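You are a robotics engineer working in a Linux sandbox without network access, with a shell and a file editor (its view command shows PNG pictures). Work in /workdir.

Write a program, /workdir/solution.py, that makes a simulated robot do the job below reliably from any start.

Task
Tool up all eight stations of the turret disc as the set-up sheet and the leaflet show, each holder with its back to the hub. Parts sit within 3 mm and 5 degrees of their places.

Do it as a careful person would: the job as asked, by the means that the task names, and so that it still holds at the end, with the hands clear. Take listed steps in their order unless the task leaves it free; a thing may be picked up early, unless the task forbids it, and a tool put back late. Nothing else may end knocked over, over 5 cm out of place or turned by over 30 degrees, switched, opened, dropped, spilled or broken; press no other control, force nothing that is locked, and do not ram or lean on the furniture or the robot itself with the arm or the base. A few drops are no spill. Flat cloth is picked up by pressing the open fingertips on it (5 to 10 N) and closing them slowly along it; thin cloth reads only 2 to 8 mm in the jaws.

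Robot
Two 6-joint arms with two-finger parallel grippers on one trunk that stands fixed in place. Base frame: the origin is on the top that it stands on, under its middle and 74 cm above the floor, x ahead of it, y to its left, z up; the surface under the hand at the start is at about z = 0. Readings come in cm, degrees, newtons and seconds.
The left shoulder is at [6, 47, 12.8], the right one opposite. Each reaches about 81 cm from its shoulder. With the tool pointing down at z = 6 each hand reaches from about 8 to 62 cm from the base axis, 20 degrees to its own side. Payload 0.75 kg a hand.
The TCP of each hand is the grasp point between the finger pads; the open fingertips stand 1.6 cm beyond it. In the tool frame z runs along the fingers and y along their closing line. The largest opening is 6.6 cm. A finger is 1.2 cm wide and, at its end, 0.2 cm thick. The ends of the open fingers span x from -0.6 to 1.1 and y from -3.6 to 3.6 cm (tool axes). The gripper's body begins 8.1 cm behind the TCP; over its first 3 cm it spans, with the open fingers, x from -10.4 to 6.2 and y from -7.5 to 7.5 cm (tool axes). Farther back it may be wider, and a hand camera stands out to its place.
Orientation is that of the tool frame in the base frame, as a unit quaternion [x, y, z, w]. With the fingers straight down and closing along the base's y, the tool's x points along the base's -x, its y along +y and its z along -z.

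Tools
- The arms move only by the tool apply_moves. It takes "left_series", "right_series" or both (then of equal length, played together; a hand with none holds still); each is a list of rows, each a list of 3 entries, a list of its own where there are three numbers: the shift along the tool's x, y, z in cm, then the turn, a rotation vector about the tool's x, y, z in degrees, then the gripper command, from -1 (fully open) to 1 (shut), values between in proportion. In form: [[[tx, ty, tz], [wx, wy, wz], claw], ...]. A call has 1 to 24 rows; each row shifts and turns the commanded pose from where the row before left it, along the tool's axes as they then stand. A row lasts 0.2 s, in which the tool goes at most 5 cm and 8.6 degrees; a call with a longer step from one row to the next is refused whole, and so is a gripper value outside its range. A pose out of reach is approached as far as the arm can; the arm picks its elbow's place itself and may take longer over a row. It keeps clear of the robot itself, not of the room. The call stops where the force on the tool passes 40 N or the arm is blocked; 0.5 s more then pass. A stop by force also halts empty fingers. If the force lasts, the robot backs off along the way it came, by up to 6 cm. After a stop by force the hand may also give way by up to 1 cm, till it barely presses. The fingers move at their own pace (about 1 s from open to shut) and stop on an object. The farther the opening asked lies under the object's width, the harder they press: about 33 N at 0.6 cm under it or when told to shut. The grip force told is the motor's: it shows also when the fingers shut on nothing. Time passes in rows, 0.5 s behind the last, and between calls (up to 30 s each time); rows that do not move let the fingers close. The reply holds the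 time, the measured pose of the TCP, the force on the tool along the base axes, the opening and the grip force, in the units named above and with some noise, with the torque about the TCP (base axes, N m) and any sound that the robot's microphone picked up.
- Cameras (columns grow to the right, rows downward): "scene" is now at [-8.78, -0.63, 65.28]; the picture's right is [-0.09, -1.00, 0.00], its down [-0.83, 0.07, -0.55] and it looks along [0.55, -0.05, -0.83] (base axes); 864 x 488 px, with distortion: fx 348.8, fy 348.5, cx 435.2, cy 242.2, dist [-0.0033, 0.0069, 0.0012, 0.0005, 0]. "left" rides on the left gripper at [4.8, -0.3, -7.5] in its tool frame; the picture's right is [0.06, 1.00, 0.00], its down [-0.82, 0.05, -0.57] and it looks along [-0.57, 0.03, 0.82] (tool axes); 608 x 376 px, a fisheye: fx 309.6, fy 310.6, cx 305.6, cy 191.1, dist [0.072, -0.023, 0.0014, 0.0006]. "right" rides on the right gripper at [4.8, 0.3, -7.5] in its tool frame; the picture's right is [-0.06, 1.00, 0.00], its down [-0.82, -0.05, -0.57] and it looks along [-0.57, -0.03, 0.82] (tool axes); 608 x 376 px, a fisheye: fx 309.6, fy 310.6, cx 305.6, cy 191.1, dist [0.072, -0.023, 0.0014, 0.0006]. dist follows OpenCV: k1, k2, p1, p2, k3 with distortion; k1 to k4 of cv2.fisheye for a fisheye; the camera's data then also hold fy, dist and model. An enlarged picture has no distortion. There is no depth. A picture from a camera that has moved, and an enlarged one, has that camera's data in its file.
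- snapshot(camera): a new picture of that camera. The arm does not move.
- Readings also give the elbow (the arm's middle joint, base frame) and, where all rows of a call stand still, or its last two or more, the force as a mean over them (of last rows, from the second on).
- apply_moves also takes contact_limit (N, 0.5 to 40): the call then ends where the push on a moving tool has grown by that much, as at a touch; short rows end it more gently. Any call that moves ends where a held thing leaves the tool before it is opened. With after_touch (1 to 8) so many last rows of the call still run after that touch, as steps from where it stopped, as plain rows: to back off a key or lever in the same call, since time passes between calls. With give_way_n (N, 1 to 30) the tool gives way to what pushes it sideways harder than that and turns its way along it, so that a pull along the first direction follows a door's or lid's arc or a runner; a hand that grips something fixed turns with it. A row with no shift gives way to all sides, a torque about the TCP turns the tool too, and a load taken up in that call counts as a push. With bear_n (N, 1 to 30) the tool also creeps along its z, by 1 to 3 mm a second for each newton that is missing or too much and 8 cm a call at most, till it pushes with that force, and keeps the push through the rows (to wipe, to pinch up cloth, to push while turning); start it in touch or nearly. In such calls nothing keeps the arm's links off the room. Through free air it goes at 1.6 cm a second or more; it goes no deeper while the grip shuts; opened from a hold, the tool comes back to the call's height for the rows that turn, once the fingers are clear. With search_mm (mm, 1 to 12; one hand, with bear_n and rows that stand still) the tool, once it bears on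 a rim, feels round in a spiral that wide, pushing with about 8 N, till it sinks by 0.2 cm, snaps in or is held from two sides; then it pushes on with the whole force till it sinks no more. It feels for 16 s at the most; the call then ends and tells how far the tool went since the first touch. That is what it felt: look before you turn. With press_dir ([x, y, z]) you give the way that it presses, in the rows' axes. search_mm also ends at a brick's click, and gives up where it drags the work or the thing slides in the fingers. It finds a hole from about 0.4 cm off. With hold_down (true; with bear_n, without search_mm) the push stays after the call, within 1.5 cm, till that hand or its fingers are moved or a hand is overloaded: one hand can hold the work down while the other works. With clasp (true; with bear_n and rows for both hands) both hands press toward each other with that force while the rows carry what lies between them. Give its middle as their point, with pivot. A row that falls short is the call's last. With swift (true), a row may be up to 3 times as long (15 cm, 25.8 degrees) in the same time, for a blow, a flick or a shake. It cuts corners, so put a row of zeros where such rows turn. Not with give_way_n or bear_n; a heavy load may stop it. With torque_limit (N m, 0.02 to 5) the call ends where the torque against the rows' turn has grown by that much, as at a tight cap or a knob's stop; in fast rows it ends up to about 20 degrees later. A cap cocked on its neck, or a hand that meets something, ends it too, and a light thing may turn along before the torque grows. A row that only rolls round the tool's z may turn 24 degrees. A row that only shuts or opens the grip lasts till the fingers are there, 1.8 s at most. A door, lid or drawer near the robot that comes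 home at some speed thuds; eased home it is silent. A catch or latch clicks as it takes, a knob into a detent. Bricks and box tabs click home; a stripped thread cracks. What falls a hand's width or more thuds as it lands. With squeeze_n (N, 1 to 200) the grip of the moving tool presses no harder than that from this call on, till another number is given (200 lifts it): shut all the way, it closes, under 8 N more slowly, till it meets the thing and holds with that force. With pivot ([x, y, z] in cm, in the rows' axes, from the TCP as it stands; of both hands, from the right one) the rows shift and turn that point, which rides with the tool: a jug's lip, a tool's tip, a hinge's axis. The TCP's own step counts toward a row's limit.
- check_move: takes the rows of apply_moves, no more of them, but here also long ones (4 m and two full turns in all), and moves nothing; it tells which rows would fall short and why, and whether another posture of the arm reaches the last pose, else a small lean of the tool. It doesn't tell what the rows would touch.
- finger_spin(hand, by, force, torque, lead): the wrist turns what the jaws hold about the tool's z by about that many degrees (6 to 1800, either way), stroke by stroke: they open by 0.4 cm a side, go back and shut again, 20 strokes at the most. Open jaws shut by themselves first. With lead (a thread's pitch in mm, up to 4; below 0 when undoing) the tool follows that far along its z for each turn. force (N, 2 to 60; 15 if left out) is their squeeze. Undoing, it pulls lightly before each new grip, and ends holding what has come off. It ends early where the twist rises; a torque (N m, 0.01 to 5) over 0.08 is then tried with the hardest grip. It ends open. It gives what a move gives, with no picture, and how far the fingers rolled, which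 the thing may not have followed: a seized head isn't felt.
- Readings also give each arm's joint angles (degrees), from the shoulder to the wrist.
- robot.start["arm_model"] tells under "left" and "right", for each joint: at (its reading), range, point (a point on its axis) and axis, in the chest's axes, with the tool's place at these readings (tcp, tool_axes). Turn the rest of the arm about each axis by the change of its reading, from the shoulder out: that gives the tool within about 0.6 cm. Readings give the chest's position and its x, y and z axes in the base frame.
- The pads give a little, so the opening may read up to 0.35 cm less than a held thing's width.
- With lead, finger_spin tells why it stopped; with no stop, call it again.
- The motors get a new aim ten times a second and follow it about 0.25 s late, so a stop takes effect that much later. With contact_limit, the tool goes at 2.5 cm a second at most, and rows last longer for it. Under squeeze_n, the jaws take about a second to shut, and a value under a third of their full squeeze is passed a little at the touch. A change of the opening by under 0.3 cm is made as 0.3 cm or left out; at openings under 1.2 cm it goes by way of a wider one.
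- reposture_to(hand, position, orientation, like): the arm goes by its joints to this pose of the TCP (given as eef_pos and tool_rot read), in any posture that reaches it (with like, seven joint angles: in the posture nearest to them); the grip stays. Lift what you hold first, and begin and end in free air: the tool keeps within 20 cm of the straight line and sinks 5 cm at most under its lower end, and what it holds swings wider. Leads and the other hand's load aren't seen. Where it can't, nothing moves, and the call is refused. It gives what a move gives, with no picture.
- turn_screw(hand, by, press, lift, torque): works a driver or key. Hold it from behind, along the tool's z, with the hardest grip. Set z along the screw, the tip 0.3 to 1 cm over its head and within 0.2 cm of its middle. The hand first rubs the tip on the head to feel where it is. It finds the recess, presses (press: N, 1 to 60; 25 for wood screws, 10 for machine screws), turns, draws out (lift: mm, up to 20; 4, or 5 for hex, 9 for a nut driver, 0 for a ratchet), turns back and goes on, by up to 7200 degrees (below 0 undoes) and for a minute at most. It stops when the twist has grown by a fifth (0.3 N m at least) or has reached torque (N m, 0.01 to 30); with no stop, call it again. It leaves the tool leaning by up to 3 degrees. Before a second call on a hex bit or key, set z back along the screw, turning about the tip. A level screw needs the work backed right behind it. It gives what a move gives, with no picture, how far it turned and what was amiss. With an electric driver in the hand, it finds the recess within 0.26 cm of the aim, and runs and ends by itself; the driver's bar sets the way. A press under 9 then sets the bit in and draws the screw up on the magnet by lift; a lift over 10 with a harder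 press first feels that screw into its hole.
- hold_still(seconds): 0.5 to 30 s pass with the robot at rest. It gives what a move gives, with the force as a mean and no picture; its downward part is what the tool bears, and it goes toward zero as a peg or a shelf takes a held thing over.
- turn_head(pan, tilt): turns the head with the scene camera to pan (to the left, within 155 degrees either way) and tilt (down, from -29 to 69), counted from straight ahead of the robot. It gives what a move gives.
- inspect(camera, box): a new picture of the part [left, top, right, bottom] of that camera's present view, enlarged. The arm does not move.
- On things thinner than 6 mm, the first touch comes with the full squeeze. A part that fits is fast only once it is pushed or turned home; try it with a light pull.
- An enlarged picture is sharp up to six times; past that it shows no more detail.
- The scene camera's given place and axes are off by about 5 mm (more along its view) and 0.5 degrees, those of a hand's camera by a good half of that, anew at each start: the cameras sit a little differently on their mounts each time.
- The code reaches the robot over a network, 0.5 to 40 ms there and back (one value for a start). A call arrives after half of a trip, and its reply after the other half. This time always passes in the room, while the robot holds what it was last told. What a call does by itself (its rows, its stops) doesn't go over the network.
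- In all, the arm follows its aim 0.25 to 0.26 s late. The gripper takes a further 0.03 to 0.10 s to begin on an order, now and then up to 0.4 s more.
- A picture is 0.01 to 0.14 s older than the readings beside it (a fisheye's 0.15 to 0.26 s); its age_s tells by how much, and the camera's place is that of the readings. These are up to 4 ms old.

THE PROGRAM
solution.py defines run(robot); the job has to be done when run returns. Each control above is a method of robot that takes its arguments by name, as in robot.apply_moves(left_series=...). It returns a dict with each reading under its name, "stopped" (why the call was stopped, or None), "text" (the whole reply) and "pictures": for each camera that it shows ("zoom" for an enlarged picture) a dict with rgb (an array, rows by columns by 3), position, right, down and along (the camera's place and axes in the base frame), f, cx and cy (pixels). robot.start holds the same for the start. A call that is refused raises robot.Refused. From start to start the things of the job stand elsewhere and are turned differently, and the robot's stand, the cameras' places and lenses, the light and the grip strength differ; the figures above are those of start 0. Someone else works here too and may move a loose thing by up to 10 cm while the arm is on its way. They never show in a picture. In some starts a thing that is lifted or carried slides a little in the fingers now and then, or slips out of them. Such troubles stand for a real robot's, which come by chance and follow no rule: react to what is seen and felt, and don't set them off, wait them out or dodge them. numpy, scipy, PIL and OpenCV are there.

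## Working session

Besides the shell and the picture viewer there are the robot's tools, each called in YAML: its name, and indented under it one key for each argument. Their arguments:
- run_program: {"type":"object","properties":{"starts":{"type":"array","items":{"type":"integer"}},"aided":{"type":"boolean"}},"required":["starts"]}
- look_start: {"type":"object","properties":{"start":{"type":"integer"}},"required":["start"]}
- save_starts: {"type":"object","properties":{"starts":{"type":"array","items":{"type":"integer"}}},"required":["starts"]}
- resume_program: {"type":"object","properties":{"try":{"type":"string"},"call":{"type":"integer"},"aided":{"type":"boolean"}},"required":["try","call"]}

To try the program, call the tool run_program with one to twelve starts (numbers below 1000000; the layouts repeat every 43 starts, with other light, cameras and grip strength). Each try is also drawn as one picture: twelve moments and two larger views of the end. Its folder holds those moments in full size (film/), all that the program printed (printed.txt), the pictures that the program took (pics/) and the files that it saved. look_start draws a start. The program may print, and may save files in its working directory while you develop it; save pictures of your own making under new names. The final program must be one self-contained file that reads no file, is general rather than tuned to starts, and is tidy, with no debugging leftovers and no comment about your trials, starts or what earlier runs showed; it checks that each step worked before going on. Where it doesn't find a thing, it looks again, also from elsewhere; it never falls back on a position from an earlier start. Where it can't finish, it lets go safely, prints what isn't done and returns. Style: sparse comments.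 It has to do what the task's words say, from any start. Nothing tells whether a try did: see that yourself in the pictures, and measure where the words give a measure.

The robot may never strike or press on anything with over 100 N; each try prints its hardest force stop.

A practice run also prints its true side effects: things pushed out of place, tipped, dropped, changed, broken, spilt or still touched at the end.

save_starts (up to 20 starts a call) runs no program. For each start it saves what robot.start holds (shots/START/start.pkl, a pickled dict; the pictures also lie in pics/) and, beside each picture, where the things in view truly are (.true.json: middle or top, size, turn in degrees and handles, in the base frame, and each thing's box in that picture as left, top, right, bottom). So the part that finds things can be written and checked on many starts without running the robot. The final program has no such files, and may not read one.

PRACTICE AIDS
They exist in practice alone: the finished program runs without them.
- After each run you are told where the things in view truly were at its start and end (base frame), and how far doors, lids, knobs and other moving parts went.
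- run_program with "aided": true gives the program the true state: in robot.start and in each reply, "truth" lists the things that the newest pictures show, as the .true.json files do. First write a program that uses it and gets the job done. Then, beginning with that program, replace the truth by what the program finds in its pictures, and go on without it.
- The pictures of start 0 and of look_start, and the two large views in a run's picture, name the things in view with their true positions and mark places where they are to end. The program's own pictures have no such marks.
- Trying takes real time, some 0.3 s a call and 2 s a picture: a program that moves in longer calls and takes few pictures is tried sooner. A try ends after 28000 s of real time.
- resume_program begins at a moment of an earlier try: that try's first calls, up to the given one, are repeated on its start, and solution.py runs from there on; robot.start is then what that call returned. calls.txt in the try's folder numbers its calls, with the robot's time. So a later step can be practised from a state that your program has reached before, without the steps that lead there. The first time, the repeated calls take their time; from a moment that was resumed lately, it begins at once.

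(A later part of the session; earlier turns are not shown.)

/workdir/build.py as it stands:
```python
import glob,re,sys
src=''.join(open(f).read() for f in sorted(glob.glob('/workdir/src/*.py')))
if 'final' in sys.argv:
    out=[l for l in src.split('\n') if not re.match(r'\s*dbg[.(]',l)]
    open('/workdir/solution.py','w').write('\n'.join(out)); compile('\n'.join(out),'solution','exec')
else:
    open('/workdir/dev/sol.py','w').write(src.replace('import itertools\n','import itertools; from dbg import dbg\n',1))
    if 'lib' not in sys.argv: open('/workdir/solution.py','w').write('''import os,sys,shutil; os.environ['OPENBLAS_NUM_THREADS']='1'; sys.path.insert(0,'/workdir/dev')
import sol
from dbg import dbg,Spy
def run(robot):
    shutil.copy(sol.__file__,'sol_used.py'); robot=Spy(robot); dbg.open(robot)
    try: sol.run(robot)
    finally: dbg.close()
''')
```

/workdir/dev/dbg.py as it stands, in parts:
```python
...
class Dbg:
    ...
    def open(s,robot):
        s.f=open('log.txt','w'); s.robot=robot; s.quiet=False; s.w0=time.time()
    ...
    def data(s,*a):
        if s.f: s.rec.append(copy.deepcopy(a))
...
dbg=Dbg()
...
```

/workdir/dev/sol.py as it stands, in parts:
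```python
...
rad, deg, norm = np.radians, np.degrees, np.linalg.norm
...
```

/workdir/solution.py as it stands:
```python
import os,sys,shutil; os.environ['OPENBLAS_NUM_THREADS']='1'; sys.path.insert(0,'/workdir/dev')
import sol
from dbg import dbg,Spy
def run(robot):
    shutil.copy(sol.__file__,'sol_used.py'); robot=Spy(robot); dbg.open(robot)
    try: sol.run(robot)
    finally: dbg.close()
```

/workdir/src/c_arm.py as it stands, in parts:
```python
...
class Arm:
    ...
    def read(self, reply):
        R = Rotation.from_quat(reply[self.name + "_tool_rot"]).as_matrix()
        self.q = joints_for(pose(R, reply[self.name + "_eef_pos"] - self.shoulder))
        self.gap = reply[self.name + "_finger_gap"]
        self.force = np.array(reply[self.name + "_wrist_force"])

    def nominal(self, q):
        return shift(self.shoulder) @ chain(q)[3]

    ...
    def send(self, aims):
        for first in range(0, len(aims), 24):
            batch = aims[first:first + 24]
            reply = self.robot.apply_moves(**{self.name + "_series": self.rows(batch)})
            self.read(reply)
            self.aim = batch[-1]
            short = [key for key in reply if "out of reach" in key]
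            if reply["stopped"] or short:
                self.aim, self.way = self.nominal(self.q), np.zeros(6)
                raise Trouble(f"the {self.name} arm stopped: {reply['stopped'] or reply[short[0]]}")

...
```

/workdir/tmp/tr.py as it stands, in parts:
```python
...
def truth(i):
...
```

```bash
cd /workdir; cat src/d_vision.py; cat src/z_run.py; cat dev/dbg.py; cat tmp/tr.py tmp/mont.py
```

```text
# ---------------------------------------------------------------- pictures

class View:
    """A hand camera's undistorted picture, with the place it was taken from."""

    def __init__(self, picture, arm, q):
        self.rgb, self.f, self.centre = picture["rgb"], picture["f"], np.array([picture["cx"], picture["cy"]])
        self.size = np.array(self.rgb.shape[1::-1])
        self.arm, self.q, self.gap, self.others = arm, q, arm.gap, []
        self.place()
        dbg.view(self, picture)

    def place(self):
        self.T = self.arm.camera(self.q)
        self.own = self.arm.bodies(self.q, self.gap)
        self.own[0] = Thing(fingers_shape(round(self.gap * 10) / 10), self.own[0].T)

    def log(self):
        return cv2.GaussianBlur(4000 * np.log(self.rgb + np.float32(25)), (0, 0), 0.8).astype(np.uint16)

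    def edge_maps(self):
        """For eight directions, at half size: how surely an edge across that direction lies nearby."""
        small = cv2.resize(self.log.astype(np.float32) / 100, None, fx=0.5, fy=0.5, interpolation=cv2.INTER_AREA)
        gx, gy = cv2.Sobel(small, -1, 1, 0) / 8, cv2.Sobel(small, -1, 0, 1) / 8
        xx, xy, yy = (gx * gx).mean(2), (gx * gy).mean(2), (gy * gy).mean(2)
        size, angle = np.sqrt(xx + yy), np.arctan2(2 * xy, xx - yy)
        strength = size ** 2 / (size ** 2 + 1.5 ** 2)
        maps = [strength * np.cos(angle - k * np.pi / 4).clip(0) ** 2 for k in range(8)]
        return np.array([255 * cv2.GaussianBlur(cv2.dilate(m, np.ones((3, 3))), (0, 0), 1) for m in maps], np.uint8)

    def pixels(self, P):
        return P[..., :2] / np.maximum(P[..., 2:], 0.5) * self.f + self.centre

    def project(self, P):
        return self.pixels(move(inv(self.T), P))

    def visible(self, P, things=()):
        u, eye = self.project(P), self.T[:3, 3]
        seen = ((u > 3) & (u < self.size - 4)).all(1)
        if not seen.any():
            return seen
        mid = P[seen].mean(0)
        ray, spread = mid - eye, norm(P[seen] - mid, axis=1).max()
        for thing, grow in [(t, 0.2) for t in self.own + self.others] + [(t, -0.02) for t in things]:
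            c = move(thing.T, thing.shape.mid) - eye
            if norm(c - np.clip(c @ ray / (ray @ ray), 0, 1) * ray) < thing.shape.radius + spread + 0.3:
                back = inv(thing.T)
                seen[seen] = ~thing.shape.hides(move(back, eye), move(back, P[seen]), grow)
        return seen

    def edges(self, shape, T, things=()):
        """The shape's visible edge points, their pixels and their normals in the picture."""
        eye = move(inv(T), self.T[:3, 3])
        rows = shape.edges(eye)
        rows = rows[~shape.hides(eye, rows[:, 6:])]
        rows = rows[self.visible(move(T, rows[:, :3]), things)]
        u = self.project(move(T, rows[:, :3]))
        t = unit(self.project(move(T, rows[:, :3] + 0.01 * rows[:, 3:6])) - u)
        return rows[:, :3], u, np.c_[-t[:, 1], t[:, 0]]

    def colours(self, P):
        u = self.project(P).round().astype(int).clip(0, self.size - 1)
        return self.log[u[..., 1], u[..., 0]] / 4000

    def scan(self, shape, T, offsets, things=(), most=160):
        """The summed edge evidence for the shape at T and each offset, and the number of points behind it."""
        P, _, n = self.edges(shape, T, things)
        count = len(P)
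        if count < 8:
            return np.zeros(len(offsets)), 0
        keep = np.linspace(0, count - 1, min(count, most)).astype(int)
        maps, back = self.edge_maps, inv(self.T)
        layer = np.round(np.arctan2(n[keep, 1], n[keep, 0]) * 8 / np.pi).astype(int) % 8
        P = move(back @ T, P[keep]).T.astype(np.float32)[:, None]
        x, y, z = P + (back[:3, :3] @ offsets.T).astype(np.float32)[..., None]
        scale = np.float32(self.f / 2) / np.maximum(z, 0.5)
        col = (x * scale + np.float32(self.centre[0] / 2 + 0.25)).astype(np.int32).clip(0, maps.shape[2] - 1)
        row = (y * scale + np.float32(self.centre[1] / 2 + 0.25)).astype(np.int32).clip(0, maps.shape[1] - 1)
        return maps[layer, row, col].mean(1) * count / 255, count

    def probe(self, u, n, reach):
        """The offset of the likeliest edge along each normal, and its weight."""
        steps = np.arange(-reach - 2, reach + 3)
        t = np.c_[n[:, 1], -n[:, 0]]
        profile = 0
        for k in (-1.5, 0, 1.5):
            at = ((u + k * t)[:, None] + n[:, None] * steps[:, None]).astype(np.float32)
            profile = profile + cv2.remap(self.log, at, None, cv2.INTER_LINEAR, borderMode=cv2.BORDER_REPLICATE) / 300
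        slope = norm(profile[:, 2:] - profile[:, :-2], axis=2) / 2
        a, b, c = slope[:, :-2], slope[:, 1:-1], slope[:, 2:]
        weight = np.where((b > a) & (b >= c) & (b > 1), b / (b + 3), 0)
        best = np.arange(len(u)), (weight * np.exp(-0.5 * (steps[2:-2] / (0.6 * reach)) ** 2)).argmax(1)
        between = 0.5 * (a - c)[best] / np.minimum((a - 2 * b + c)[best], -1e-6)
        return steps[2:-2][best[1]] + between * (weight[best] > 0), weight[best]


class Fit:
    """A shape's pose refined on the edges in the views.

    It starts from T, which is trusted to within the spread: three shifts and three turns in the frame.
    """

    def __init__(self, views, shape, T, spread, things=(), frame=None, reaches=(12, 8, 5, 3)):
        frame = shift(move(T, shape.mid)) if frame is None else frame
        base, prior, d = inv(frame) @ T, np.diag(1 / np.square(spread)), np.zeros(6)
        self.T, self.score, self.count, self.information = T, 0.0, 0, 0 * prior
        for reach in reaches:
            found = []
            for view in views:
                P, u, n = view.edges(shape, frame @ twist(d) @ base, things)
                if len(P) >= 8:
                    offset, weight = view.probe(u, n, reach)
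                    found.append((view, move(base, P), n, (u * n).sum(1) + offset, weight))
            if not found:
                return
            for step in range(3):
                scale, terms, D = max(0.7, reach / (2.5 + step)), [], twist(d)
                for view, P, n, goal, weight in found:
                    A, P = inv(view.T) @ frame, P @ D[:3, :3].T
                    C = move(A, P + d[:3])
                    slope = np.c_[n, -(n * C[:, :2]).sum(1) / C[:, 2]] / C[:, 2:] * view.f @ A[:3, :3]
                    terms.append(np.c_[slope, np.cross(P, slope), goal - (view.pixels(C) * n).sum(1), weight])
                terms = np.vstack(terms)
                J, miss, weight = terms[:, :6], terms[:, 6], terms[:, 7]
                w = 0.25 * weight / (1 + (miss / scale) ** 2) ** 2 / max(1, scale) ** 2
                self.information = J.T @ (J * w[:, None])
                d = d + np.linalg.solve(self.information + prior, J.T @ (w * miss) - prior @ d)
        self.T, self.count = frame @ twist(d) @ base, len(miss)
        self.score = float((weight * np.exp(-0.5 * (miss / 1.2) ** 2)).mean())


def grid(span_x, span_y, step):
    x, y = (step * np.arange(-round(span / step), round(span / step) + 1) for span in (span_x, span_y))
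    return np.array([[a, b, 0] for a in x for b in y])


def search(views, shape, poses, offsets, things=(), chance=0.3):
    """Each pose at its best offset, the best first, with its evidence beyond what chance would give."""
    found = []
    for T in poses:
        total = np.zeros(len(offsets))
        for view in views:
            evidence, count = view.scan(shape, T, offsets, things)
            total += evidence - chance * count
        found.append((total.max() * shape.step, shift(offsets[total.argmax()]) @ T))
    return sorted(found, key=lambda item: -item[0])


def run(robot):
    cv2.setNumThreads(1)
    cell = Cell(robot)
    views, stand_views = cell.set_up()
    dbg.dump("setup", cell, views, stand_views)
"""Development logging; stripped from the final program."""
import pickle, time, os, copy, glob
import numpy as np
np.set_printoptions(precision=2, suppress=True, linewidth=200)
class Dbg:
    def __init__(s): s.f=None; s.rec=[]; s.robot=None; s.n=0; s.t=0; s.quiet=True; s.truth=None
    def open(s,robot):
        s.f=open('log.txt','w'); s.robot=robot; s.quiet=False; s.w0=time.time()
    def __call__(s,*a):
        if s.f: print(f'[{s.t:4.0f} c{s.n} p{s.pics}]',*a,file=s.f,flush=True)
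        elif not s.quiet: print(*a)
    pics=0
    def data(s,*a):
        if s.f: s.rec.append(copy.deepcopy(a))
    def view(s,v,picture):
        v.index=s.pics; v.truth=s.truth
    def dump(s,name,*obj):
        if not s.f: return
        class P(pickle.Pickler):
            def persistent_id(self,o):
                if o is s.robot: return 'robot'
                if isinstance(o,np.ndarray) and o.ndim==3 and o.size>200000: return 'big'
                return None
        with open(name+'.pkl','wb') as f: P(f).dump(obj)
    def close(s):
        import resource
        pickle.dump(s.rec,open('rec.pkl','wb')); u=resource.getrusage(0)
        s('end: wall',round(time.time()-s.w0),'cpu',round(u.ru_utime+u.ru_stime),'MB',u.ru_maxrss//1024)
dbg=Dbg()
class Spy:
    def __init__(s,r): s._r=r; s.start=r.start; s.Refused=r.Refused
    def __getattr__(s,name):
        if name[0]=='_': raise AttributeError(name)
        def call(**kw):
            r=getattr(s._r,name)(**kw); dbg.n+=1; dbg.t=r.get('time_s',dbg.t)
            if r['pictures']: dbg.pics+=1; dbg.truth=r.get('truth')
            return r
        return call
def load(run,name):
    import cv2, sol
    class U(pickle.Unpickler):
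        def persistent_load(self,i): return None
    obj=U(open(f'{run}/{name}.pkl','rb')).load(); files=sorted(glob.glob(f'{run}/pics/*zoom.png'))
    def fix(o):
        if isinstance(o,sol.View):
            o.rgb=cv2.imread(files[o.index-1])[:,:,::-1].copy()
            for k in [k for k,v in o.__dict__.items() if v is None and k!='truth']: del o.__dict__[k]
        elif isinstance(o,(list,tuple)):
            for x in o: fix(x)
    fix(obj); return obj
import json,glob
def truth(i):
    out=[]
    for c in ['scene','left','right']:
        try: t=json.load(open(f'/workdir/shots/{i}/pics/000_{c}.true.json'))['things']
        except: continue
        for x in t:
            if not any(x['name']==o['name'] and x['centre']==o['centre'] for o in out): out.append(x)
    return out
import cv2, numpy as np, sys
def mont(files, out, cols=2, scale=1.0, label=True):
    ims=[cv2.imread(f) if isinstance(f,str) else f for f in files]
    ims=[cv2.resize(i,None,fx=scale,fy=scale,interpolation=cv2.INTER_AREA if scale<1 else cv2.INTER_CUBIC) for i in ims]
    h=max(i.shape[0] for i in ims); w=max(i.shape[1] for i in ims)
    rows=(len(ims)+cols-1)//cols
    m=np.zeros((rows*h,cols*w,3),np.uint8)
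    for k,i in enumerate(ims):
        m[(k//cols)*h:(k//cols)*h+i.shape[0],(k%cols)*w:(k%cols)*w+i.shape[1]]=i
        if label and isinstance(files[k],str): cv2.putText(m,files[k].split('/')[-1][:-4],((k%cols)*w+3,(k//cols)*h+14),0,0.45,(0,255,255),1)
    cv2.imwrite(out,m)
if __name__=='__main__':
    mont(sys.argv[4:],sys.argv[1],int(sys.argv[2]),float(sys.argv[3]))
```

```bash
cd /workdir; cat src/e_cell.py
```

```text
# ---------------------------------------------------------------- the cell: moving about and finding the fixtures

LOOK_ABOVE_CENTRE = rad(22)
ROOM = 2.0  # kept on the way between places


class Cell:
    def __init__(self, robot):
        self.robot, self.rng = robot, np.random.default_rng(0)
        self.arms = [Arm(robot, "left"), Arm(robot, "right")]
        self.fixed = {"post": Thing(HEAD_POST, pose())}
        self.fixed.update({arm.name: Thing(ARM_BASE, flat(*arm.shoulder[:2], 0)) for arm in self.arms})
        self.unknown = [Thing(block(12, 56, -62, 62, 0, 14), pose()), Thing(block(-2, 12, -35, 35, 0, 9), pose())]
        self.unknown += [Thing(STAND, flat(55, y, 0)) for y in (-42, 0, 42)]
        self.parts, self.sightings = [], []

    def other(self, arm):
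        return self.arms[arm is self.arms[0]]

    def scene(self, but=()):
        """All that is known to stand on the table."""
        return list(self.fixed.values()) + [p for p in self.parts if p not in but and p.T is not None and not p.arm]

    def obstacles(self, arm, but=(), alone=False):
        things = [thing for thing in self.scene(but) if thing is not self.fixed[arm.name]] + self.unknown
        things.append(Thing(BASE_PLATE, self.fixed[arm.name].T))
        other = self.other(arm)
        if not alone:
            things += other.bodies()
            if other.load and other.load not in but:
                things.append(Thing(other.load.shape, other.tool() @ inv(other.grip)))
        return things

    # ------------------------------------------------------------ moving

    def route(self, arm, start, goal, things, gap, load):
        """Postures that lead from start to goal through free room, or None."""
        ends = np.array([start, goal])
        end_room, end_place = arm.clearance(ends, things, gap, load), arm.tool(ends)[:, :3, 3]

        def free(a, b):
            T = arm.tool(np.linspace(a, b, 5))
            sweep = norm(np.diff(move(T, [[0, 0, 4], [-10, 0, -12], [0, 7, -9]]), axis=0), axis=2).max(1).sum()
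            q = np.linspace(a, b, int(sweep / 1.5) + 2)
            for some in (q[2::5], q):
                if len(some):
                    away = norm(arm.tool(some)[:, None, :3, 3] - end_place, axis=2)
                    needed = (np.minimum(0.8 * end_room, end_room - 0.1) + 0.2 * away).min(1).clip(None, ROOM)
                    if (arm.clearance(some, things, gap, load) < needed).any():
                        return False
            return True

        def ways_out(q):
            yield q
            T = arm.tool(q)
            inward = unit((arm.shoulder - T[:3, 3]) * [1, 1, 0])
            for step in (3 * Z, 7 * Z, -6 * T[:3, 2], 7 * Z + 5 * inward, 13 * Z, 12 * Z + 10 * inward,
                         8 * Z - 8 * inward, 20 * Z + 8 * inward):
                via = arm.solve(shift(step) @ T)
                if not np.isnan(via[0]) and np.abs(via - q).max() < 1.2 and free(q, via):
                    yield via

        def length(path):
            return (np.abs(np.diff(path, axis=0)) * [3, 3, 2, 1, 1, 0.7]).max(1).sum()

        if free(start, goal):
            return [goal]
        outs, ins = list(ways_out(start)), list(ways_out(goal))
        for a, b in sorted(itertools.product(outs, ins), key=lambda via: length([start, *via, goal]))[1:30]:
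            if free(a, b):
                return [a, b, goal]
        for attempt in range(60):
            via = (start + goal) / 2 + self.rng.normal(size=6) * [0.4, 0.3, 0.3, 0.5, 0.4, 0.8] - [0, 0.4, 0, 0, 0, 0]
            via = via.clip(*arm.limits.T)
            a, b = outs[self.rng.integers(len(outs))], ins[self.rng.integers(len(ins))]
            if arm.clearance(via[None], things, gap, load)[0] > ROOM and free(a, via) and free(via, b):
                return [a, via, b, goal]
        return None

    def travel(self, arm, goal, but=()):
        load = arm.load and (arm.load.shape, arm.grip)
        path = self.route(arm, arm.q, goal, self.obstacles(arm, but), arm.gap, load)
        if path is None or not arm.allowed(path):
            dbg("   no way", arm.name, path is None, deg(arm.q).round(), deg(goal).round())
            return False
        arm.follow(path, 3.0 if load else 4.0)
        return True

    def park(self, arm):
        for waist in (10, -10, 30):
            if self.travel(arm, rad([waist * arm.side, -38, 105, 0, 75, 0])):
                return

    def viewpoints(self, arm, targets, distance, tilt=(0, 40), heading=(-180, 180), count=600):
        """Random postures that look at the targets, with the directions in which they look."""
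        targets = np.atleast_2d(targets)[self.rng.integers(len(np.atleast_2d(targets)), size=count)]
        draw = [rad(self.rng.uniform(*limits, count)) for limits in (heading, tilt, (-180, 180))]
        R = rz(draw[0]) @ ry(np.pi - draw[1]) @ rz(draw[2])
        eye = targets - R[:, :, 2] * self.rng.uniform(*distance, (count, 1))
        q = arm.solve(pose(R @ rx(-LOOK_ABOVE_CENTRE), eye) @ inv(arm.mount))
        ok = ~np.isnan(q[:, 0])
        return q[ok], eye[ok], targets[ok]

    def go_and_look(self, arm, options, cost, radius, but=()):
        """Goes to the cheapest viewpoint that is free and has the target in sight."""
        q, eyes, targets = options
        cost = cost + 0.25 * (np.abs(q - arm.q) * [2, 2, 1.5, 1, 1, 1]).max(1)
        things, load = self.obstacles(arm), arm.load and (arm.load.shape, arm.grip)
        tries = 0
        for i in np.argsort(cost)[:120]:
            if arm.clearance(q[i:i + 1], things, arm.gap, load)[0] < ROOM + 0.3:
                continue
            if any(t.shape.hides(move(inv(t.T), eyes[i]), move(inv(t.T), targets[i:i + 1]))[0]
                   for t in self.scene(but) + self.other(arm).bodies()):
                continue
            if self.travel(arm, q[i]):
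                return self.look(arm, targets[i], radius)
            tries += 1
            if tries == 6:
                break
        raise Trouble(f"the {arm.name} arm finds no place to look from")

    def look(self, arm, target, radius):
        view = arm.look(target, radius)
        view.others = self.other(arm).bodies()
        return view

    # ------------------------------------------------------------ calibrating on the disc and the racks

    def sight(self, view, name, span=0.0, turns=(0,), heights=(0,)):
        """Looks for a fixture near where it is expected, and notes where the camera sees it."""
        thing = self.fixed[name]
        things = self.scene() if self.parts else []
        things = [t for t in things if t is not thing]
        starts = [thing.T]
        if span:
            poses = [shift(z * Z) @ thing.T @ pose(rz(rad(a))) for a in turns for z in heights]
            starts = [T for _, T in search([view], thing.shape, poses, grid(span, span, 0.5), things)[:4]]
        spread = [2, 2, 2, 0.15, 0.15, 0.15] if span else [0.4, 0.4, 0.4, 0.02, 0.02, 0.02]
        reaches = (20, 14, 9, 5, 3, 3) if span else (9, 6, 4, 3)
        fit = max((Fit([view], thing.shape, T, spread, things, view.T, reaches) for T in starts), key=lambda f: f.score)
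        dbg("  sight", name, round(fit.score, 2), fit.count, untwist(inv(thing.T) @ fit.T).round(3))
        if fit.score < 0.3 or fit.count < 70:
            return None
        doubt = 4 * np.linalg.inv(fit.information + np.eye(6)) + np.diag(np.square([0.07] * 3 + [0.002] * 3))
        self.sightings.append((view.arm, view.q, name, inv(view.T) @ fit.T, np.linalg.cholesky(np.linalg.inv(doubt)).T))
        return fit.T

    def calibrate(self):
        """Fits both arms' errors and the fixtures' places to all sightings."""
        names = sorted({s[2] for s in self.sightings})
        groups = [[np.array(column) for column in zip(*((q, names.index(name), seen, root)
                                                        for a, q, name, seen, root in self.sightings if a is arm))]
                  for arm in self.arms]

        def places(x):
            x = x[42:].reshape(-1, 3)
            return pose(rz(x[:, 2]), x * [1, 1, 0])

        def misses(x):
            out = [x[:42] / np.tile(Arm.ERROR_SPREAD, 2)]
            for arm, error, group in zip(self.arms, (x[:21], x[21:42]), groups):
                if group:
                    q, which, seen, root = group
                    d = untwist(inv(arm.camera(q, error)) @ places(x)[which] @ inv(seen))
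                    r = (root @ d[..., None])[..., 0]
                    out.append((r / (1 + (r * r).sum(1, keepdims=True) / 20) ** 0.25).ravel())
            return np.concatenate(out)

        x = np.concatenate([arm.error for arm in self.arms]
                           + [[*self.fixed[n].T[:2, 3], yaw_of(self.fixed[n].T)] for n in names])
        x = least_squares(misses, x, method="lm", max_nfev=700).x
        self.arms[0].error, self.arms[1].error = x[:21], x[21:42]
        for name, T in zip(names, places(x)):
            self.fixed[name].T = T
        dbg("  cal rms", np.sqrt(np.mean(misses(x)[42:] ** 2)).round(2), x[42:].round(2))

    def face_station_one(self, view):
        """Turns the disc's frame so that its -x lies where the red triangle points."""
        disc = self.fixed["disc"]
        P = grid(1.8, 1.8, 0.1) + HUB_TOP * Z
        sides = np.roll(TRIANGLE, 1, 0) - TRIANGLE
        inside = (np.cross(sides[:, None], P - TRIANGLE[:, None])[..., 2] > 0).all(0)
        match = []
        for k in range(8):
            c = view.colours(move(disc.T @ pose(rz(k * np.pi / 4)), P))
            match.append(np.corrcoef(c[:, 0] - c[:, 2], inside)[0, 1])
        dbg("  triangle", np.round(match, 2))
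        if not max(match) > 0.8:
            return False
        turned = pose(rz(np.argmax(match) * np.pi / 4))
        disc.T = disc.T @ turned
        self.sightings = [(a, q, n, seen @ turned if n == "disc" else seen, root) for a, q, n, seen, root in self.sightings]
        return True

    def study_disc(self, arm):
        """Looks at the disc from postures as unlike as can be, which brings out the arm's errors."""
        seen = []
        for _ in range(12):
            first = "disc" not in self.fixed
            target = np.array([34.0, 0, 9]) if first else move(self.fixed["disc"].T, 9 * Z)
            options = self.viewpoints(arm, target, (30, 38) if not seen else (23, 33), (0, 30 if not seen else 45))
            if seen:
                cost = -np.min([norm((options[0] - q) * [2, 2, 1.5, 1.3, 1.3, 0.7], axis=1) for q in seen], 0)
            else:
                cost = 2 * norm(unit(options[1] - target)[:, :2], axis=1)
            view = self.go_and_look(arm, options, cost, 30 if not seen else 18)
            if first:
                self.fixed["disc"] = Thing(DISC, shift(target * [1, 1, 0]))
            if seen:
                T = self.sight(view, "disc", 6 if len(seen) < 3 else 3, range(-10, 11, 5), (-1.2, 0, 1.2))
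            else:
                T = self.sight(view, "disc", 18 if first else 9, range(-20, 21, 5), (-3, -1.5, 0, 1.5, 3))
            if T is None:
                if first:
                    del self.fixed["disc"]
                continue
            if first:
                self.fixed["disc"].T = flat(*T[:2, 3], yaw_of(T))
            seen.append(view.q)
            self.calibrate()
            view.place()
            if len(seen) >= 5 and (arm is self.arms[1] or self.face_station_one(view)):
                return
        raise Trouble("the disc was not found")

    def find_rack(self, arm, name, shape, beside):
        guess = flat(*(self.fixed["disc"].T[:2, 3] + beside), 0)
        for attempt in range(4):
            target = move(guess, 9 * Z)
            options = self.viewpoints(arm, target, (24, 32), (0, 30))
            view = self.go_and_look(arm, options, self.rng.uniform(0, 0.3, len(options[0])), 20 + 3 * attempt)
            self.fixed[name] = Thing(shape, guess)
            T = self.sight(view, name, 6 + 4 * attempt, range(-10 - 10 * attempt, 11 + 10 * attempt, 5))
            if T is not None:
                self.fixed[name].T = flat(*T[:2, 3], yaw_of(T))
                self.calibrate()
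                return view
            del self.fixed[name]
        raise Trouble(f"the {name} was not found")

    def look_at_stand(self, arm):
        options = self.viewpoints(arm, [50, 27 * arm.side, 15], (36, 44), (50, 70), (-25, 25))
        return self.go_and_look(arm, options, np.zeros(len(options[0])), 42)

    def table_spots(self):
        """Points a little above the table and the fixtures, where a part may lie."""
        P = grid(27, 60, 3) + [29, 0, 2]
        for name, top in (("disc", HUB_TOP), ("holder rack", RACK_TOP), ("tool rack", RACK_TOP)):
            if name in self.fixed:
                thing = self.fixed[name]
                P[thing.shape.distance(move(inv(thing.T), P * [1, 1, 0] + 3.2 * Z)) < 0, 2] = top + 2
        for thing in self.fixed.values():
            P = P[thing.shape.distance(move(inv(thing.T), P)) > 0.8]
        return P

    def survey(self, arm, spots, views, most=9):
        """Adds views until each of the spots has been seen well twice."""
        def well(eyes):
            rays = spots - eyes[:, None]
            return (norm(rays, axis=2) < 44) & (unit(rays)[..., 2] < -0.55)

        def seen_in(view):
            return well(view.T[None, :3, 3])[0] & view.visible(spots, self.scene())

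        times = sum((seen_in(view) * 1 for view in views), np.zeros(len(spots)))
        for _ in range(most):
            want = np.choose(times.clip(0, 2).astype(int), [3, 1, 0])
            if not want.any():
                break
            q, eyes, targets = options = self.viewpoints(arm, spots[want > 0], (27, 36), (0, 42), count=1200)
            ahead = (unit(spots - eyes[:, None]) * unit(targets - eyes)[:, None]).sum(2) > np.cos(rad(27))
            gain = (ahead & well(eyes)) @ want
            if not len(gain) or gain.max() < 5:
                break
            view = self.go_and_look(arm, options, -2 * gain / gain.max(), 22)
            views.append(view)
            times += seen_in(view)
            dbg("  survey", arm.name, gain.max(), np.bincount(times.clip(0, 2).astype(int)))
            for name in ("disc", "holder rack", "tool rack"):
                if name in self.fixed and view.visible(move(self.fixed[name].T, [[0, 0, 8]]))[0]:
                    self.sight(view, name, 1.5)

    def set_up(self):
        """Calibrates both arms and takes pictures of the whole table."""
        for arm in self.arms:
            arm.sync()
            arm.jaws(1.0)
        self.park(self.arms[1])
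        views, stand_views = [], []
        for arm, rack in zip(self.arms, (("holder rack", HOLDER_RACK, (-2, 29)), ("tool rack", TOOL_RACK, (-3, -31)))):
            self.study_disc(arm)
            views.append(self.find_rack(arm, *rack))
            stand_views.append(self.look_at_stand(arm))
            spots = self.table_spots()
            self.survey(arm, spots[spots[:, 1] * arm.side >= 0], views)
            self.calibrate()
            self.park(arm)
        for view in views + stand_views:
            view.place()
        return views, stand_views
```

```bash
cd /workdir; tail -8 runs/013_start16/log.txt; sed -n 100,106p runs/013_start16/calls.txt | cut -c1-300; ls runs/013_start16 runs/013_start16/film; ls runs/013_start0/pics | head -30; python3 -c "
import cv2
im=cv2.imread('runs/013_start16/film/11_138s.png'); print(im.shape)"
```

```text
[ 124 c90 p26]   survey right 149 [ 31 144 169]
[ 124 c90 p26]   sight tool rack 0.66 203 [-0.02 -0.07  0.11 -0.01 -0.01  0.  ]
[ 127 c93 p27]   survey right 83 [ 28  82 234]
[ 127 c93 p27]   sight tool rack 0.65 192 [-0.05  0.36 -0.05  0.    0.    0.  ]
[ 130 c96 p28]   survey right 69 [ 17  63 264]
[ 132 c99 p29]   survey right 34 [ 10  58 276]
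[ 134 c102 p30]   survey right 30 [  7  44 293]
[ 138 c104 p30] end: wall 194 cpu 5 MB 172
100 131.9 s check_move
101 134.4 s apply_moves
102 134.4 s inspect
103 134.5 s check_move
104 137.6 s apply_moves
runs/013_start16:
calls.txt
film
film.png
log.txt
pics
printed.txt
rec.pkl
sol_used.py
solution.py

runs/013_start16/film:
00_0s.png
01_18s.png
02_31s.png
03_42s.png
04_55s.png
05_67s.png
06_72s.png
07_87s.png
08_99s.png
09_111s.png
10_127s.png
11_138s.png
000_left.json
000_left.png
000_right.json
000_right.png
000_scene.json
000_scene.png
010_zoom.json
010_zoom.png
015_zoom.json
015_zoom.png
019_zoom.json
019_zoom.png
024_zoom.json
024_zoom.png
028_zoom.json
028_zoom.png
031_zoom.json
031_zoom.png
035_zoom.json
035_zoom.png
038_zoom.json
038_zoom.png
042_zoom.json
042_zoom.png
045_zoom.json
045_zoom.png
049_zoom.json
049_zoom.png
052_zoom.json
052_zoom.png
(400, 640, 3)
```

View /workdir/runs/013_start16/film/11_138s.png

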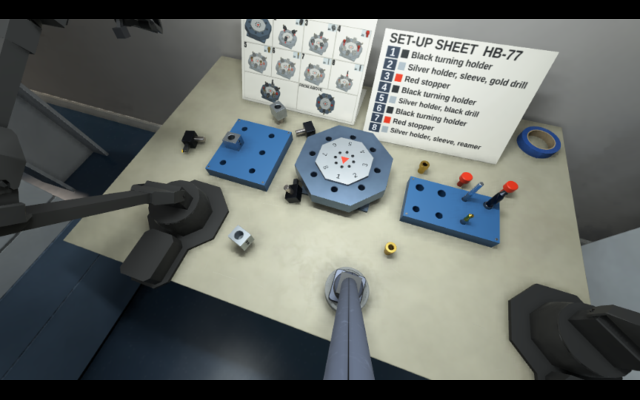

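```bash
cd /workdir; cat runs/013_start16/printed.txt | cut -c1-400; python3 -c "
import sys; sys.path.insert(0,'tmp')
from tr import truth
import collections
c=collections.Counter()
for i in range(43):
    for t in truth(i): c[t['name']]+=1
print(c)
print(truth(16))
" | cut -c1-3500; ls runs/013_start16/pics | tail -4; cat runs/013_start16/pics/102_zoom.json | cut -c1-600
```

```text
Traceback (most recent call last):
  File "solution.py", line 6, in run
    try: sol.run(robot)
         ~~~~~~~^^^^^^^
  File "/workdir/dev/sol.py", line 1054, in run
    views, stand_views = cell.set_up()
                         ~~~~~~~~~~~^^
  File "/workdir/dev/sol.py", line 1043, in set_up
    self.survey(arm, spots[spots[:, 1] * arm.side >= 0], views)
    ~~~~~~~~~~~^^^^^^^^^^^^^^^^^^^^^^^^^^^^^^^^^^^^^^^^^^^^^^^^
  File "/workdir/dev/sol.py", line 1023, in survey
    view = self.go_and_look(arm, options, -2 * gain / gain.max(), 22)
  File "/workdir/dev/sol.py", line 863, in go_and_look
    if self.travel(arm, q[i]):
       ~~~~~~~~~~~^^^^^^^^^^^
  File "/workdir/dev/sol.py", line 833, in travel
    arm.follow(path, 3.0 if load else 4.0)
    ~~~~~~~~~~^^^^^^^^^^^^^^^^^^^^^^^^^^^^
  File "/workdir/dev/sol.py", line 546, in follow
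    self.send(np.array(aims[1:] + aims[-1:]))
    ~~~~~~~~~^^^^^^^^^^^^^^^^^^^^^^^^^^^^^^^^
  File "/workdir/dev/sol.py", line 530, in send
    raise Trouble(f"the {self.name} arm stopped: {reply['stopped'] or reply[short[0]]}")
sol.Trouble: the right arm stopped: stopped in row 13 (right hand): the arm was blocked; the commanded pose is now the measured one
Counter({'black turning holder': 129, 'silver boring holder': 129, 'brass sleeve': 86, 'red station stopper': 85, 'gold spot drill': 43, 'long reamer': 43, 'thick black drill': 43, 'set-up sheet': 43, 'leaflet': 37, 'masking tape': 4})
[{'name': 'black turning holder', 'centre': [21.8, 22.0, 3.4], 'size': [7.6, 3.6, 6.0], 'yaw': 14.0, 'tilt': 159, 'foot_top_z': [0.0, 6.9], 'box': [383, 216, 409, 249]}, {'name': 'black turning holder', 'centre': [27.7, 58.3, 1.8], 'size': [7.6, 3.6, 6.0], 'yaw': -165.0, 'tilt': 90, 'foot_top_z': [0.0, 3.6], 'box': [245, 150, 278, 181]}, {'name': 'black turning holder', 'centre': [42.3, 25.3, 1.8], 'size': [7.6, 3.6, 6.0], 'yaw': -143.0, 'tilt': 90, 'foot_top_z': [0.0, 3.6], 'box': [399, 137, 426, 161]}, {'name': 'silver boring holder', 'centre': [3.4, 28.0, 3.3], 'size': [4.4, 3.6, 6.6], 'yaw': -108.0, 'tilt': 0, 'foot_top_z': [0.0, 6.6], 'box': [307, 279, 344, 313]}, {'name': 'silver boring holder', 'centre': [30.0, 44.1, 3.9], 'size': [4.4, 3.6, 6.6], 'yaw': -90.0, 'tilt': 0, 'foot_top_z': [0.6, 7.2], 'box': [299, 152, 329, 179]}, {'name': 'silver boring holder', 'centre': [46.8, 36.6, 3.3], 'size': [4.4, 3.6, 6.6], 'yaw': 55.0, 'tilt': 0, 'foot_top_z': [0.0, 6.6], 'box': [363, 110, 388, 141]}, {'name': 'red station stopper', 'centre': [40.4, -35.7, 2.4], 'size': [3.0, 3.0, 4.8], 'yaw': 154.0, 'tilt': 0, 'foot_top_z': [0.0, 4.8], 'box': [674, 218, 699, 235]}, {'name': 'red station stopper',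 'centre': [39.6, -23.9, 2.4], 'size': [3.0, 3.0, 4.8], 'yaw': -96.0, 'tilt': 0, 'foot_top_z': [0.0, 4.8], 'box': [617, 207, 638, 227]}, {'name': 'brass sleeve', 'centre': [13.0, -7.7, 1.9], 'size': [2.7, 2.7, 3.8], 'yaw': -176.0, 'tilt': 0, 'foot_top_z': [0.0, 3.8], 'box': [518, 301, 536, 319]}, {'name': 'brass sleeve', 'centre': [40.8, -12.3, 1.9], 'size': [2.7, 2.7, 3.8], 'yaw': 9.0, 'tilt': 0, 'foot_top_z': [0.0, 3.8], 'box': [564, 191, 580, 209]}, {'name': 'gold spot drill', 'centre': [25.5, -24.0, 4.3], 'size': [1.2, 1.2, 7.8], 'yaw': -90.0, 'tilt': 0, 'foot_top_z': [0.4, 8.2], 'box': [621, 263, 640, 278]}, {'name': 'long reamer', 'centre': [32.5, -24.0, 6.2], 'size': [1.2, 1.2, 11.5], 'yaw': -90.0, 'tilt': 0, 'foot_top_z': [0.4, 11.9], 'box': [623, 220, 653, 247]}, {'name': 'thick black drill', 'centre': [32.5, -30.0, 5.7], 'size': [2.0, 2.0, 10.5], 'yaw': -90.0, 'tilt': 0, 'foot_top_z': [0.4, 10.9], 'box': [652, 231, 686, 258]}, {'name': 'set-up sheet', 'centre': [58.9, -12.3, 13.3], 'size': [42.0, 19.3, 26.5], 'yaw': -87.0, 'tilt': 0, 'foot_top_z': [0.0, 26.5], 'box': [490, 11, 737, 196]}, {'name': 'leaflet', 'centre': [62.1, 33.0, 13.3], 'size': [42.0, 19.3, 26.5], 'yaw': -90.0, 'tilt': 0, 'foot_top_z': [0.0, 26.5], 'box': [325, -3, 510, 145]}]
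118_zoom.json
118_zoom.png
122_zoom.json
122_zoom.png
{"position": [30.12, -29.01, 27.15], "right": [0.9469, 0.0589, 0.3161], "down": [-0.197, -0.6705, 0.7152], "along": [0.2541, -0.7395, -0.6233], "f": 371.1, "cx": 305.1, "cy": 472.5, "age_s": 0.218}
```

```bash
cd /workdir; python3 -c "
import sys; sys.path.insert(0,'tmp')
from tr import truth
for i in range(43):
    T=truth(i)
    names=[t['name'] for t in T]
    for t in T:
        if t['name']=='masking tape': print(i,t['centre'],t['size'],t['tilt'])
    if 'leaflet' not in names: print(i,'no leaflet')
    if names.count('red station stopper')<2: print(i,'stopper hidden')
"
python3 - <<'E'
import re
p='/workdir/src/c_arm.py'; s=open(p).read()
s=s.replace('''        self.send(np.array(aims[1:] + aims[-1:]))
''','''        dbg.data("path", self.name, start, path, commands)
        self.send(np.array(aims[1:] + aims[-1:]))
''')
s=s.replace('''                self.aim, self.way = self.nominal(self.q), np.zeros(6)
                raise''','''                dbg("   STOP", self.name, deg(self.q).round(1), reply["text"][:900])
                self.aim, self.way = self.nominal(self.q), np.zeros(6)
                raise''')
open(p,'w').write(s)
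E
python3 build.py
```

```text
2 no leaflet
3 no leaflet
11 no leaflet
15 [68.0, -51.0, 1.3] [11.2, 11.2, 2.5] 0
17 [63.0, -51.0, 1.3] [11.2, 11.2, 2.5] 0
19 no leaflet
24 [68.0, -56.0, 1.3] [11.2, 11.2, 2.5] 0
25 no leaflet
29 no leaflet
36 [68.0, -56.0, 1.3] [11.2, 11.2, 2.5] 0
39 stopper hidden
```

run_program:
  starts: [16,21,14,5,30,40]
  aided: true

```text
start 16: the program ran to its end; ended at 150 s after 111 calls; force stops 0; side effects: none; picture: runs/014_start16/film.png
truly, at the start (base frame, cm): black turning holder middle [21.8, 22.0, 3.4], turned 14.0 degrees; black turning holder middle [27.7, 58.3, 1.8], turned -165.0 degrees; black turning holder middle [42.3, 25.3, 1.8], turned -143.0 degrees; silver boring holder middle [3.4, 28.0, 3.3], turned -108.0 degrees; silver boring holder middle [30.0, 44.1, 3.9], turned -90.0 degrees; silver boring holder middle [46.8, 36.6, 3.3], turned 55.0 degrees; red station stopper middle [40.4, -35.7, 2.4], turned 154.0 degrees; red station stopper middle [39.6, -23.9, 2.4], turned -96.0 degrees; brass sleeve middle [13.0, -7.7, 1.9], turned -176.0 degrees; brass sleeve middle [40.8, -12.3, 1.9], turned 9.0 degrees; gold spot drill middle [25.5, -24.0, 4.3], turned -90.0 degrees; long reamer middle [32.5, -24.0, 6.2], turned -90.0 degrees; thick black drill middle [32.5, -30.0, 5.7], turned -90.0 degrees; set-up sheet middle [58.9, -12.3, 13.3], turned -87.0 degrees; leaflet middle [62.1, 33.0, 13.3], turned -90.0 degrees
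truly, at the end (base frame, cm): black turning holder middle [21.8, 22.0, 3.4], turned 14.0 degrees; black turning holder middle [27.7, 58.3, 1.8], turned -165.0 degrees; black turning holder middle [42.3, 25.3, 1.8], turned -143.0 degrees; silver boring holder middle [3.4, 28.0, 3.3], turned -108.0 degrees; silver boring holder middle [30.0, 44.1, 3.9], turned -90.0 degrees; silver boring holder middle [46.8, 36.6, 3.3], turned 55.0 degrees; red station stopper middle [40.4, -35.7, 2.4], turned 154.0 degrees; red station stopper middle [39.6, -23.9, 2.4], turned -96.0 degrees; brass sleeve middle [13.0, -7.7, 1.9], turned -176.0 degrees; brass sleeve middle [40.8, -12.3, 1.9], turned 9.0 degrees; gold spot drill middle [25.5, -24.0, 4.3], turned -90.0 degrees; long reamer middle [32.5, -24.0, 6.2], turned -90.0 degrees; thick black drill middle [32.5, -30.0, 5.7], turned -90.0 degrees; leaflet middle [62.1, 33.0, 13.3], turned -90.0 degrees

start 21: the program ran to its end; ended at 144 s after 110 calls; force stops 0; side effects: none; picture: runs/014_start21/film.png
truly, at the start (base frame, cm): black turning holder middle [24.3, 22.6, 1.8], turned 77.0 degrees; black turning holder middle [35.0, 33.0, 3.6], turned -90.0 degrees; black turning holder middle [42.0, 33.0, 3.6], turned -90.0 degrees; silver boring holder middle [12.1, 31.1, 3.3], turned -89.0 degrees; silver boring holder middle [35.0, 44.1, 3.9], turned -90.0 degrees; silver boring holder middle [51.5, 31.9, 3.3], turned -110.0 degrees; red station stopper middle [49.9, -7.7, 2.4], turned -148.0 degrees; red station stopper middle [19.6, -24.2, 2.4], turned 11.0 degrees; brass sleeve middle [49.3, 0.3, 1.9], turned 107.0 degrees; brass sleeve middle [33.7, -38.7, 1.9], turned -17.0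 degrees; gold spot drill middle [30.5, -24.0, 4.3], turned -90.0 degrees; long reamer middle [37.5, -24.0, 6.2], turned -90.0 degrees; thick black drill middle [37.5, -30.0, 5.7], turned -90.0 degrees; set-up sheet middle [65.5, -14.0, 13.3], turned -90.0 degrees; leaflet middle [66.0, 36.3, 13.3], turned -88.0 degrees
truly, at the end (base frame, cm): black turning holder middle [24.3, 22.6, 1.8], turned 77.0 degrees; black turning holder middle [35.0, 33.0, 3.6], turned -90.0 degrees; black turning holder middle [42.0, 33.0, 3.6], turned -90.0 degrees; silver boring holder middle [12.1, 31.1, 3.3], turned -89.0 degrees; silver boring holder middle [35.0, 44.1, 3.9], turned -90.0 degrees; silver boring holder middle [51.5, 31.9, 3.3], turned -110.0 degrees; red station stopper middle [49.9, -7.7, 2.4], turned -148.0 degrees; red station stopper middle [19.6, -24.2, 2.4], turned 11.0 degrees; brass sleeve middle [49.3, 0.3, 1.9], turned 107.0 degrees; brass sleeve middle [33.7, -38.7, 1.9], turned -17.0 degrees; gold spot drill middle [30.5, -24.0, 4.3], turned -90.0 degrees; long reamer middle [37.5, -24.0, 6.2], turned -90.0 degrees; thick black drill middle [37.5, -30.0, 5.7], turned -90.0 degrees

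start 14: the program ran to its end; ended at 146 s after 112 calls; force stops 0; side effects: none; picture: runs/014_start14/film.png
truly, at the start (base frame, cm): black turning holder middle [12.6, 25.8, 1.8], turned -68.0 degrees; black turning holder middle [30.0, 18.0, 3.6], turned -90.0 degrees; black turning holder middle [46.9, 21.6, 1.3], turned -6.0 degrees; silver boring holder middle [9.4, 32.5, 3.3], turned -118.0 degrees; silver boring holder middle [30.0, 29.1, 3.9], turned -90.0 degrees; silver boring holder middle [45.5, 9.0, 3.3], turned 166.0 degrees; red station stopper middle [9.9, -21.9, 1.5], turned 69.0 degrees; red station stopper middle [13.5, -11.3, 2.4], turned -107.0 degrees; brass sleeve middle [9.3, -24.3, 1.9], turned -77.0 degrees; brass sleeve middle [40.2, -20.7, 1.9], turned -82.0 degrees; gold spot drill middle [25.5, -39.0, 4.3], turned -90.0 degrees; long reamer middle [32.5, -39.0, 6.2], turned -90.0 degrees; thick black drill middle [32.5, -45.0, 5.7], turned -90.0 degrees; leaflet middle [61.8, 18.3, 13.3], turned -89.0 degrees; set-up sheet middle [56.9, -29.3, 13.3], turned -86.0 degrees
truly, at the end (base frame, cm): black turning holder middle [12.6, 25.8, 1.8], turned -68.0 degrees; black turning holder middle [30.0, 18.0, 3.6], turned -90.0 degrees; black turning holder middle [46.9, 21.6, 1.3], turned -6.0 degrees; silver boring holder middle [9.4, 32.5, 3.3], turned -118.0 degrees; silver boring holder middle [30.0, 29.1, 3.9], turned -90.0 degrees; silver boring holder middle [45.5, 9.0, 3.3], turned 166.0 degrees; red station stopper middle [9.9, -21.9, 1.5], turned 69.0 degrees; red station stopper middle [13.5, -11.3, 2.4], turned -107.0 degrees; brass sleeve middle [9.3, -24.3, 1.9], turned -77.0 degrees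; brass sleeve middle [40.2, -20.7, 1.9], turned -82.0 degrees; long reamer middle [32.5, -39.0, 6.2], turned -90.0 degrees; thick black drill middle [32.5, -45.0, 5.7], turned -90.0 degrees; set-up sheet middle [56.9, -29.3, 13.3], turned -86.0 degrees

start 5: the program ran to its end; ended at 154 s after 113 calls; force stops 0; side effects: none; picture: runs/014_start5/film.png
truly, at the start (base frame, cm): black turning holder middle [31.8, 52.1, 1.8], turned 126.0 degrees; black turning holder middle [35.0, 23.0, 3.6], turned -90.0 degrees; black turning holder middle [49.1, 30.6, 1.8], turned -86.0 degrees; silver boring holder middle [6.2, 26.4, 3.3], turned 58.0 degrees; silver boring holder middle [35.0, 34.1, 3.9], turned -90.0 degrees; silver boring holder middle [42.0, 34.1, 3.9], turned -90.0 degrees; red station stopper middle [16.8, -17.4, 2.4], turned -125.0 degrees; red station stopper middle [24.0, -14.6, 2.4], turned -2.0 degrees; brass sleeve middle [50.6, 15.1, 1.9], turned 174.0 degrees; brass sleeve middle [21.6, -27.4, 1.9], turned -67.0 degrees; gold spot drill middle [30.5, -34.0, 4.3], turned -90.0 degrees; long reamer middle [37.5, -34.0, 6.2], turned -90.0 degrees; thick black drill middle [37.5, -40.0, 5.7], turned -90.0 degrees; leaflet middle [67.0, 23.4, 13.3], turned -92.0 degrees; set-up sheet middle [60.9, -23.8, 13.3], turned -89.0 degrees
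truly, at the end (base frame, cm): black turning holder middle [31.8, 52.1, 1.8], turned 126.0 degrees; black turning holder middle [35.0, 23.0, 3.6], turned -90.0 degrees; black turning holder middle [49.1, 30.6, 1.8], turned -86.0 degrees; silver boring holder middle [6.2, 26.4, 3.3], turned 58.0 degrees; silver boring holder middle [35.0, 34.1, 3.9], turned -90.0 degrees; silver boring holder middle [42.0, 34.1, 3.9], turned -90.0 degrees; red station stopper middle [16.8, -17.4, 2.4], turned -125.0 degrees; red station stopper middle [24.0, -14.6, 2.4], turned -2.0 degrees; brass sleeve middle [50.6, 15.1, 1.9], turned 174.0 degrees; brass sleeve middle [21.6, -27.4, 1.9], turned -67.0 degrees; gold spot drill middle [30.5, -34.0, 4.3], turned -90.0 degrees; long reamer middle [37.5, -34.0, 6.2], turned -90.0 degrees; thick black drill middle [37.5, -40.0, 5.7], turned -90.0 degrees

start 30: the program ran to its end; ended at 142 s after 111 calls; force stops 0; side effects: none; picture: runs/014_start30/film.png
truly, at the start (base frame, cm): black turning holder middle [18.5, 32.3, 2.8], turned 8.0 degrees; black turning holder middle [30.0, 28.0, 3.6], turned -90.0 degrees; black turning holder middle [46.8, 36.6, 1.8], turned 82.0 degrees; silver boring holder middle [23.0, 39.1, 3.9], turned -90.0 degrees; silver boring holder middle [30.0, 39.1, 3.9], turned -90.0 degrees; silver boring holder middle [44.0, 18.7, 3.3], turned 170.0 degrees; red station stopper middle [40.9, -34.5, 2.4], turned -114.0 degrees; red station stopper middle [13.4, -19.2, 2.4], turned -113.0 degrees; brass sleeve middle [45.3, -27.9, 1.9], turned 33.0 degrees; brass sleeve middle [41.5, -19.4, 1.9], turned -18.0 degrees; gold spot drill middle [25.5, -29.0, 4.3], turned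 -90.0 degrees; long reamer middle [32.5, -29.0, 6.2], turned -90.0 degrees; thick black drill middle [32.5, -35.0, 5.7], turned -90.0 degrees; set-up sheet middle [60.3, -21.7, 13.3], turned -86.0 degrees; leaflet middle [59.8, 36.0, 13.3], turned -86.0 degrees
truly, at the end (base frame, cm): black turning holder middle [18.5, 32.3, 2.8], turned 8.0 degrees; black turning holder middle [30.0, 28.0, 3.6], turned -90.0 degrees; black turning holder middle [46.8, 36.6, 1.8], turned 82.0 degrees; silver boring holder middle [23.0, 39.1, 3.9], turned -90.0 degrees; silver boring holder middle [30.0, 39.1, 3.9], turned -90.0 degrees; silver boring holder middle [44.0, 18.7, 3.3], turned 170.0 degrees; red station stopper middle [40.9, -34.5, 2.4], turned -114.0 degrees; red station stopper middle [13.4, -19.2, 2.4], turned -113.0 degrees; brass sleeve middle [45.3, -27.9, 1.9], turned 33.0 degrees; brass sleeve middle [41.5, -19.4, 1.9], turned -18.0 degrees; gold spot drill middle [25.5, -29.0, 4.3], turned -90.0 degrees; long reamer middle [32.5, -29.0, 6.2], turned -90.0 degrees; thick black drill middle [32.5, -35.0, 5.7], turned -90.0 degrees; leaflet middle [59.8, 36.0, 13.3], turned -86.0 degrees

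start 40: the program ran to its end; ended at 140 s after 110 calls; force stops 0; side effects: none; picture: runs/014_start40/film.png
truly, at the start (base frame, cm): black turning holder middle [18.6, 34.8, 2.9], turned 8.0 degrees; black turning holder middle [30.0, 23.0, 3.6], turned -90.0 degrees; black turning holder middle [45.0, 24.5, 1.8], turned 57.0 degrees; silver boring holder middle [10.2, 18.1, 3.3], turned -53.0 degrees; silver boring holder middle [30.0, 34.1, 3.9], turned -90.0 degrees; silver boring holder middle [37.0, 34.1, 3.9], turned -90.0 degrees; red station stopper middle [24.1, -16.1, 1.5], turned -179.0 degrees; red station stopper middle [27.0, -48.7, 2.4], turned -20.0 degrees; brass sleeve middle [41.9, -20.6, 1.9], turned -178.0 degrees; brass sleeve middle [16.9, -13.9, 1.9], turned -173.0 degrees; gold spot drill middle [25.5, -34.0, 4.3], turned -90.0 degrees; long reamer middle [32.5, -34.0, 6.2], turned -90.0 degrees; thick black drill middle [32.5, -40.0, 5.7], turned -90.0 degrees; set-up sheet middle [58.7, -26.2, 13.3], turned -89.0 degrees; leaflet middle [61.3, 23.6, 13.3], turned -88.0 degrees
truly, at the end (base frame, cm): black turning holder middle [18.6, 34.8, 2.9], turned 8.0 degrees; black turning holder middle [30.0, 23.0, 3.6], turned -90.0 degrees; black turning holder middle [45.0, 24.5, 1.8], turned 57.0 degrees; silver boring holder middle [10.2, 18.1, 3.3], turned -53.0 degrees; silver boring holder middle [30.0, 34.1, 3.9], turned -90.0 degrees; silver boring holder middle [37.0, 34.1, 3.9], turned -90.0 degrees; red station stopper middle [24.1, -16.1, 1.5], turned -179.0 degrees; red station stopper middle [27.0, -48.7, 2.4], turned -20.0 degrees; brass sleeve middle [41.9, -20.6, 1.9], turned -178.0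 degrees; brass sleeve middle [16.9, -13.9, 1.9], turned -173.0 degrees; gold spot drill middle [25.5, -34.0, 4.3], turned -90.0 degrees; long reamer middle [32.5, -34.0, 6.2], turned -90.0 degrees; thick black drill middle [32.5, -40.0, 5.7], turned -90.0 degrees
```

```bash
cd /workdir; cat > solution.py <<'E'
def run(robot):
    print(robot.start["text"][:1500])
    r=robot.turn_head(pan=-60,tilt=30)
    robot.snapshot(camera="scene")
E
```

```text
(no output)
```

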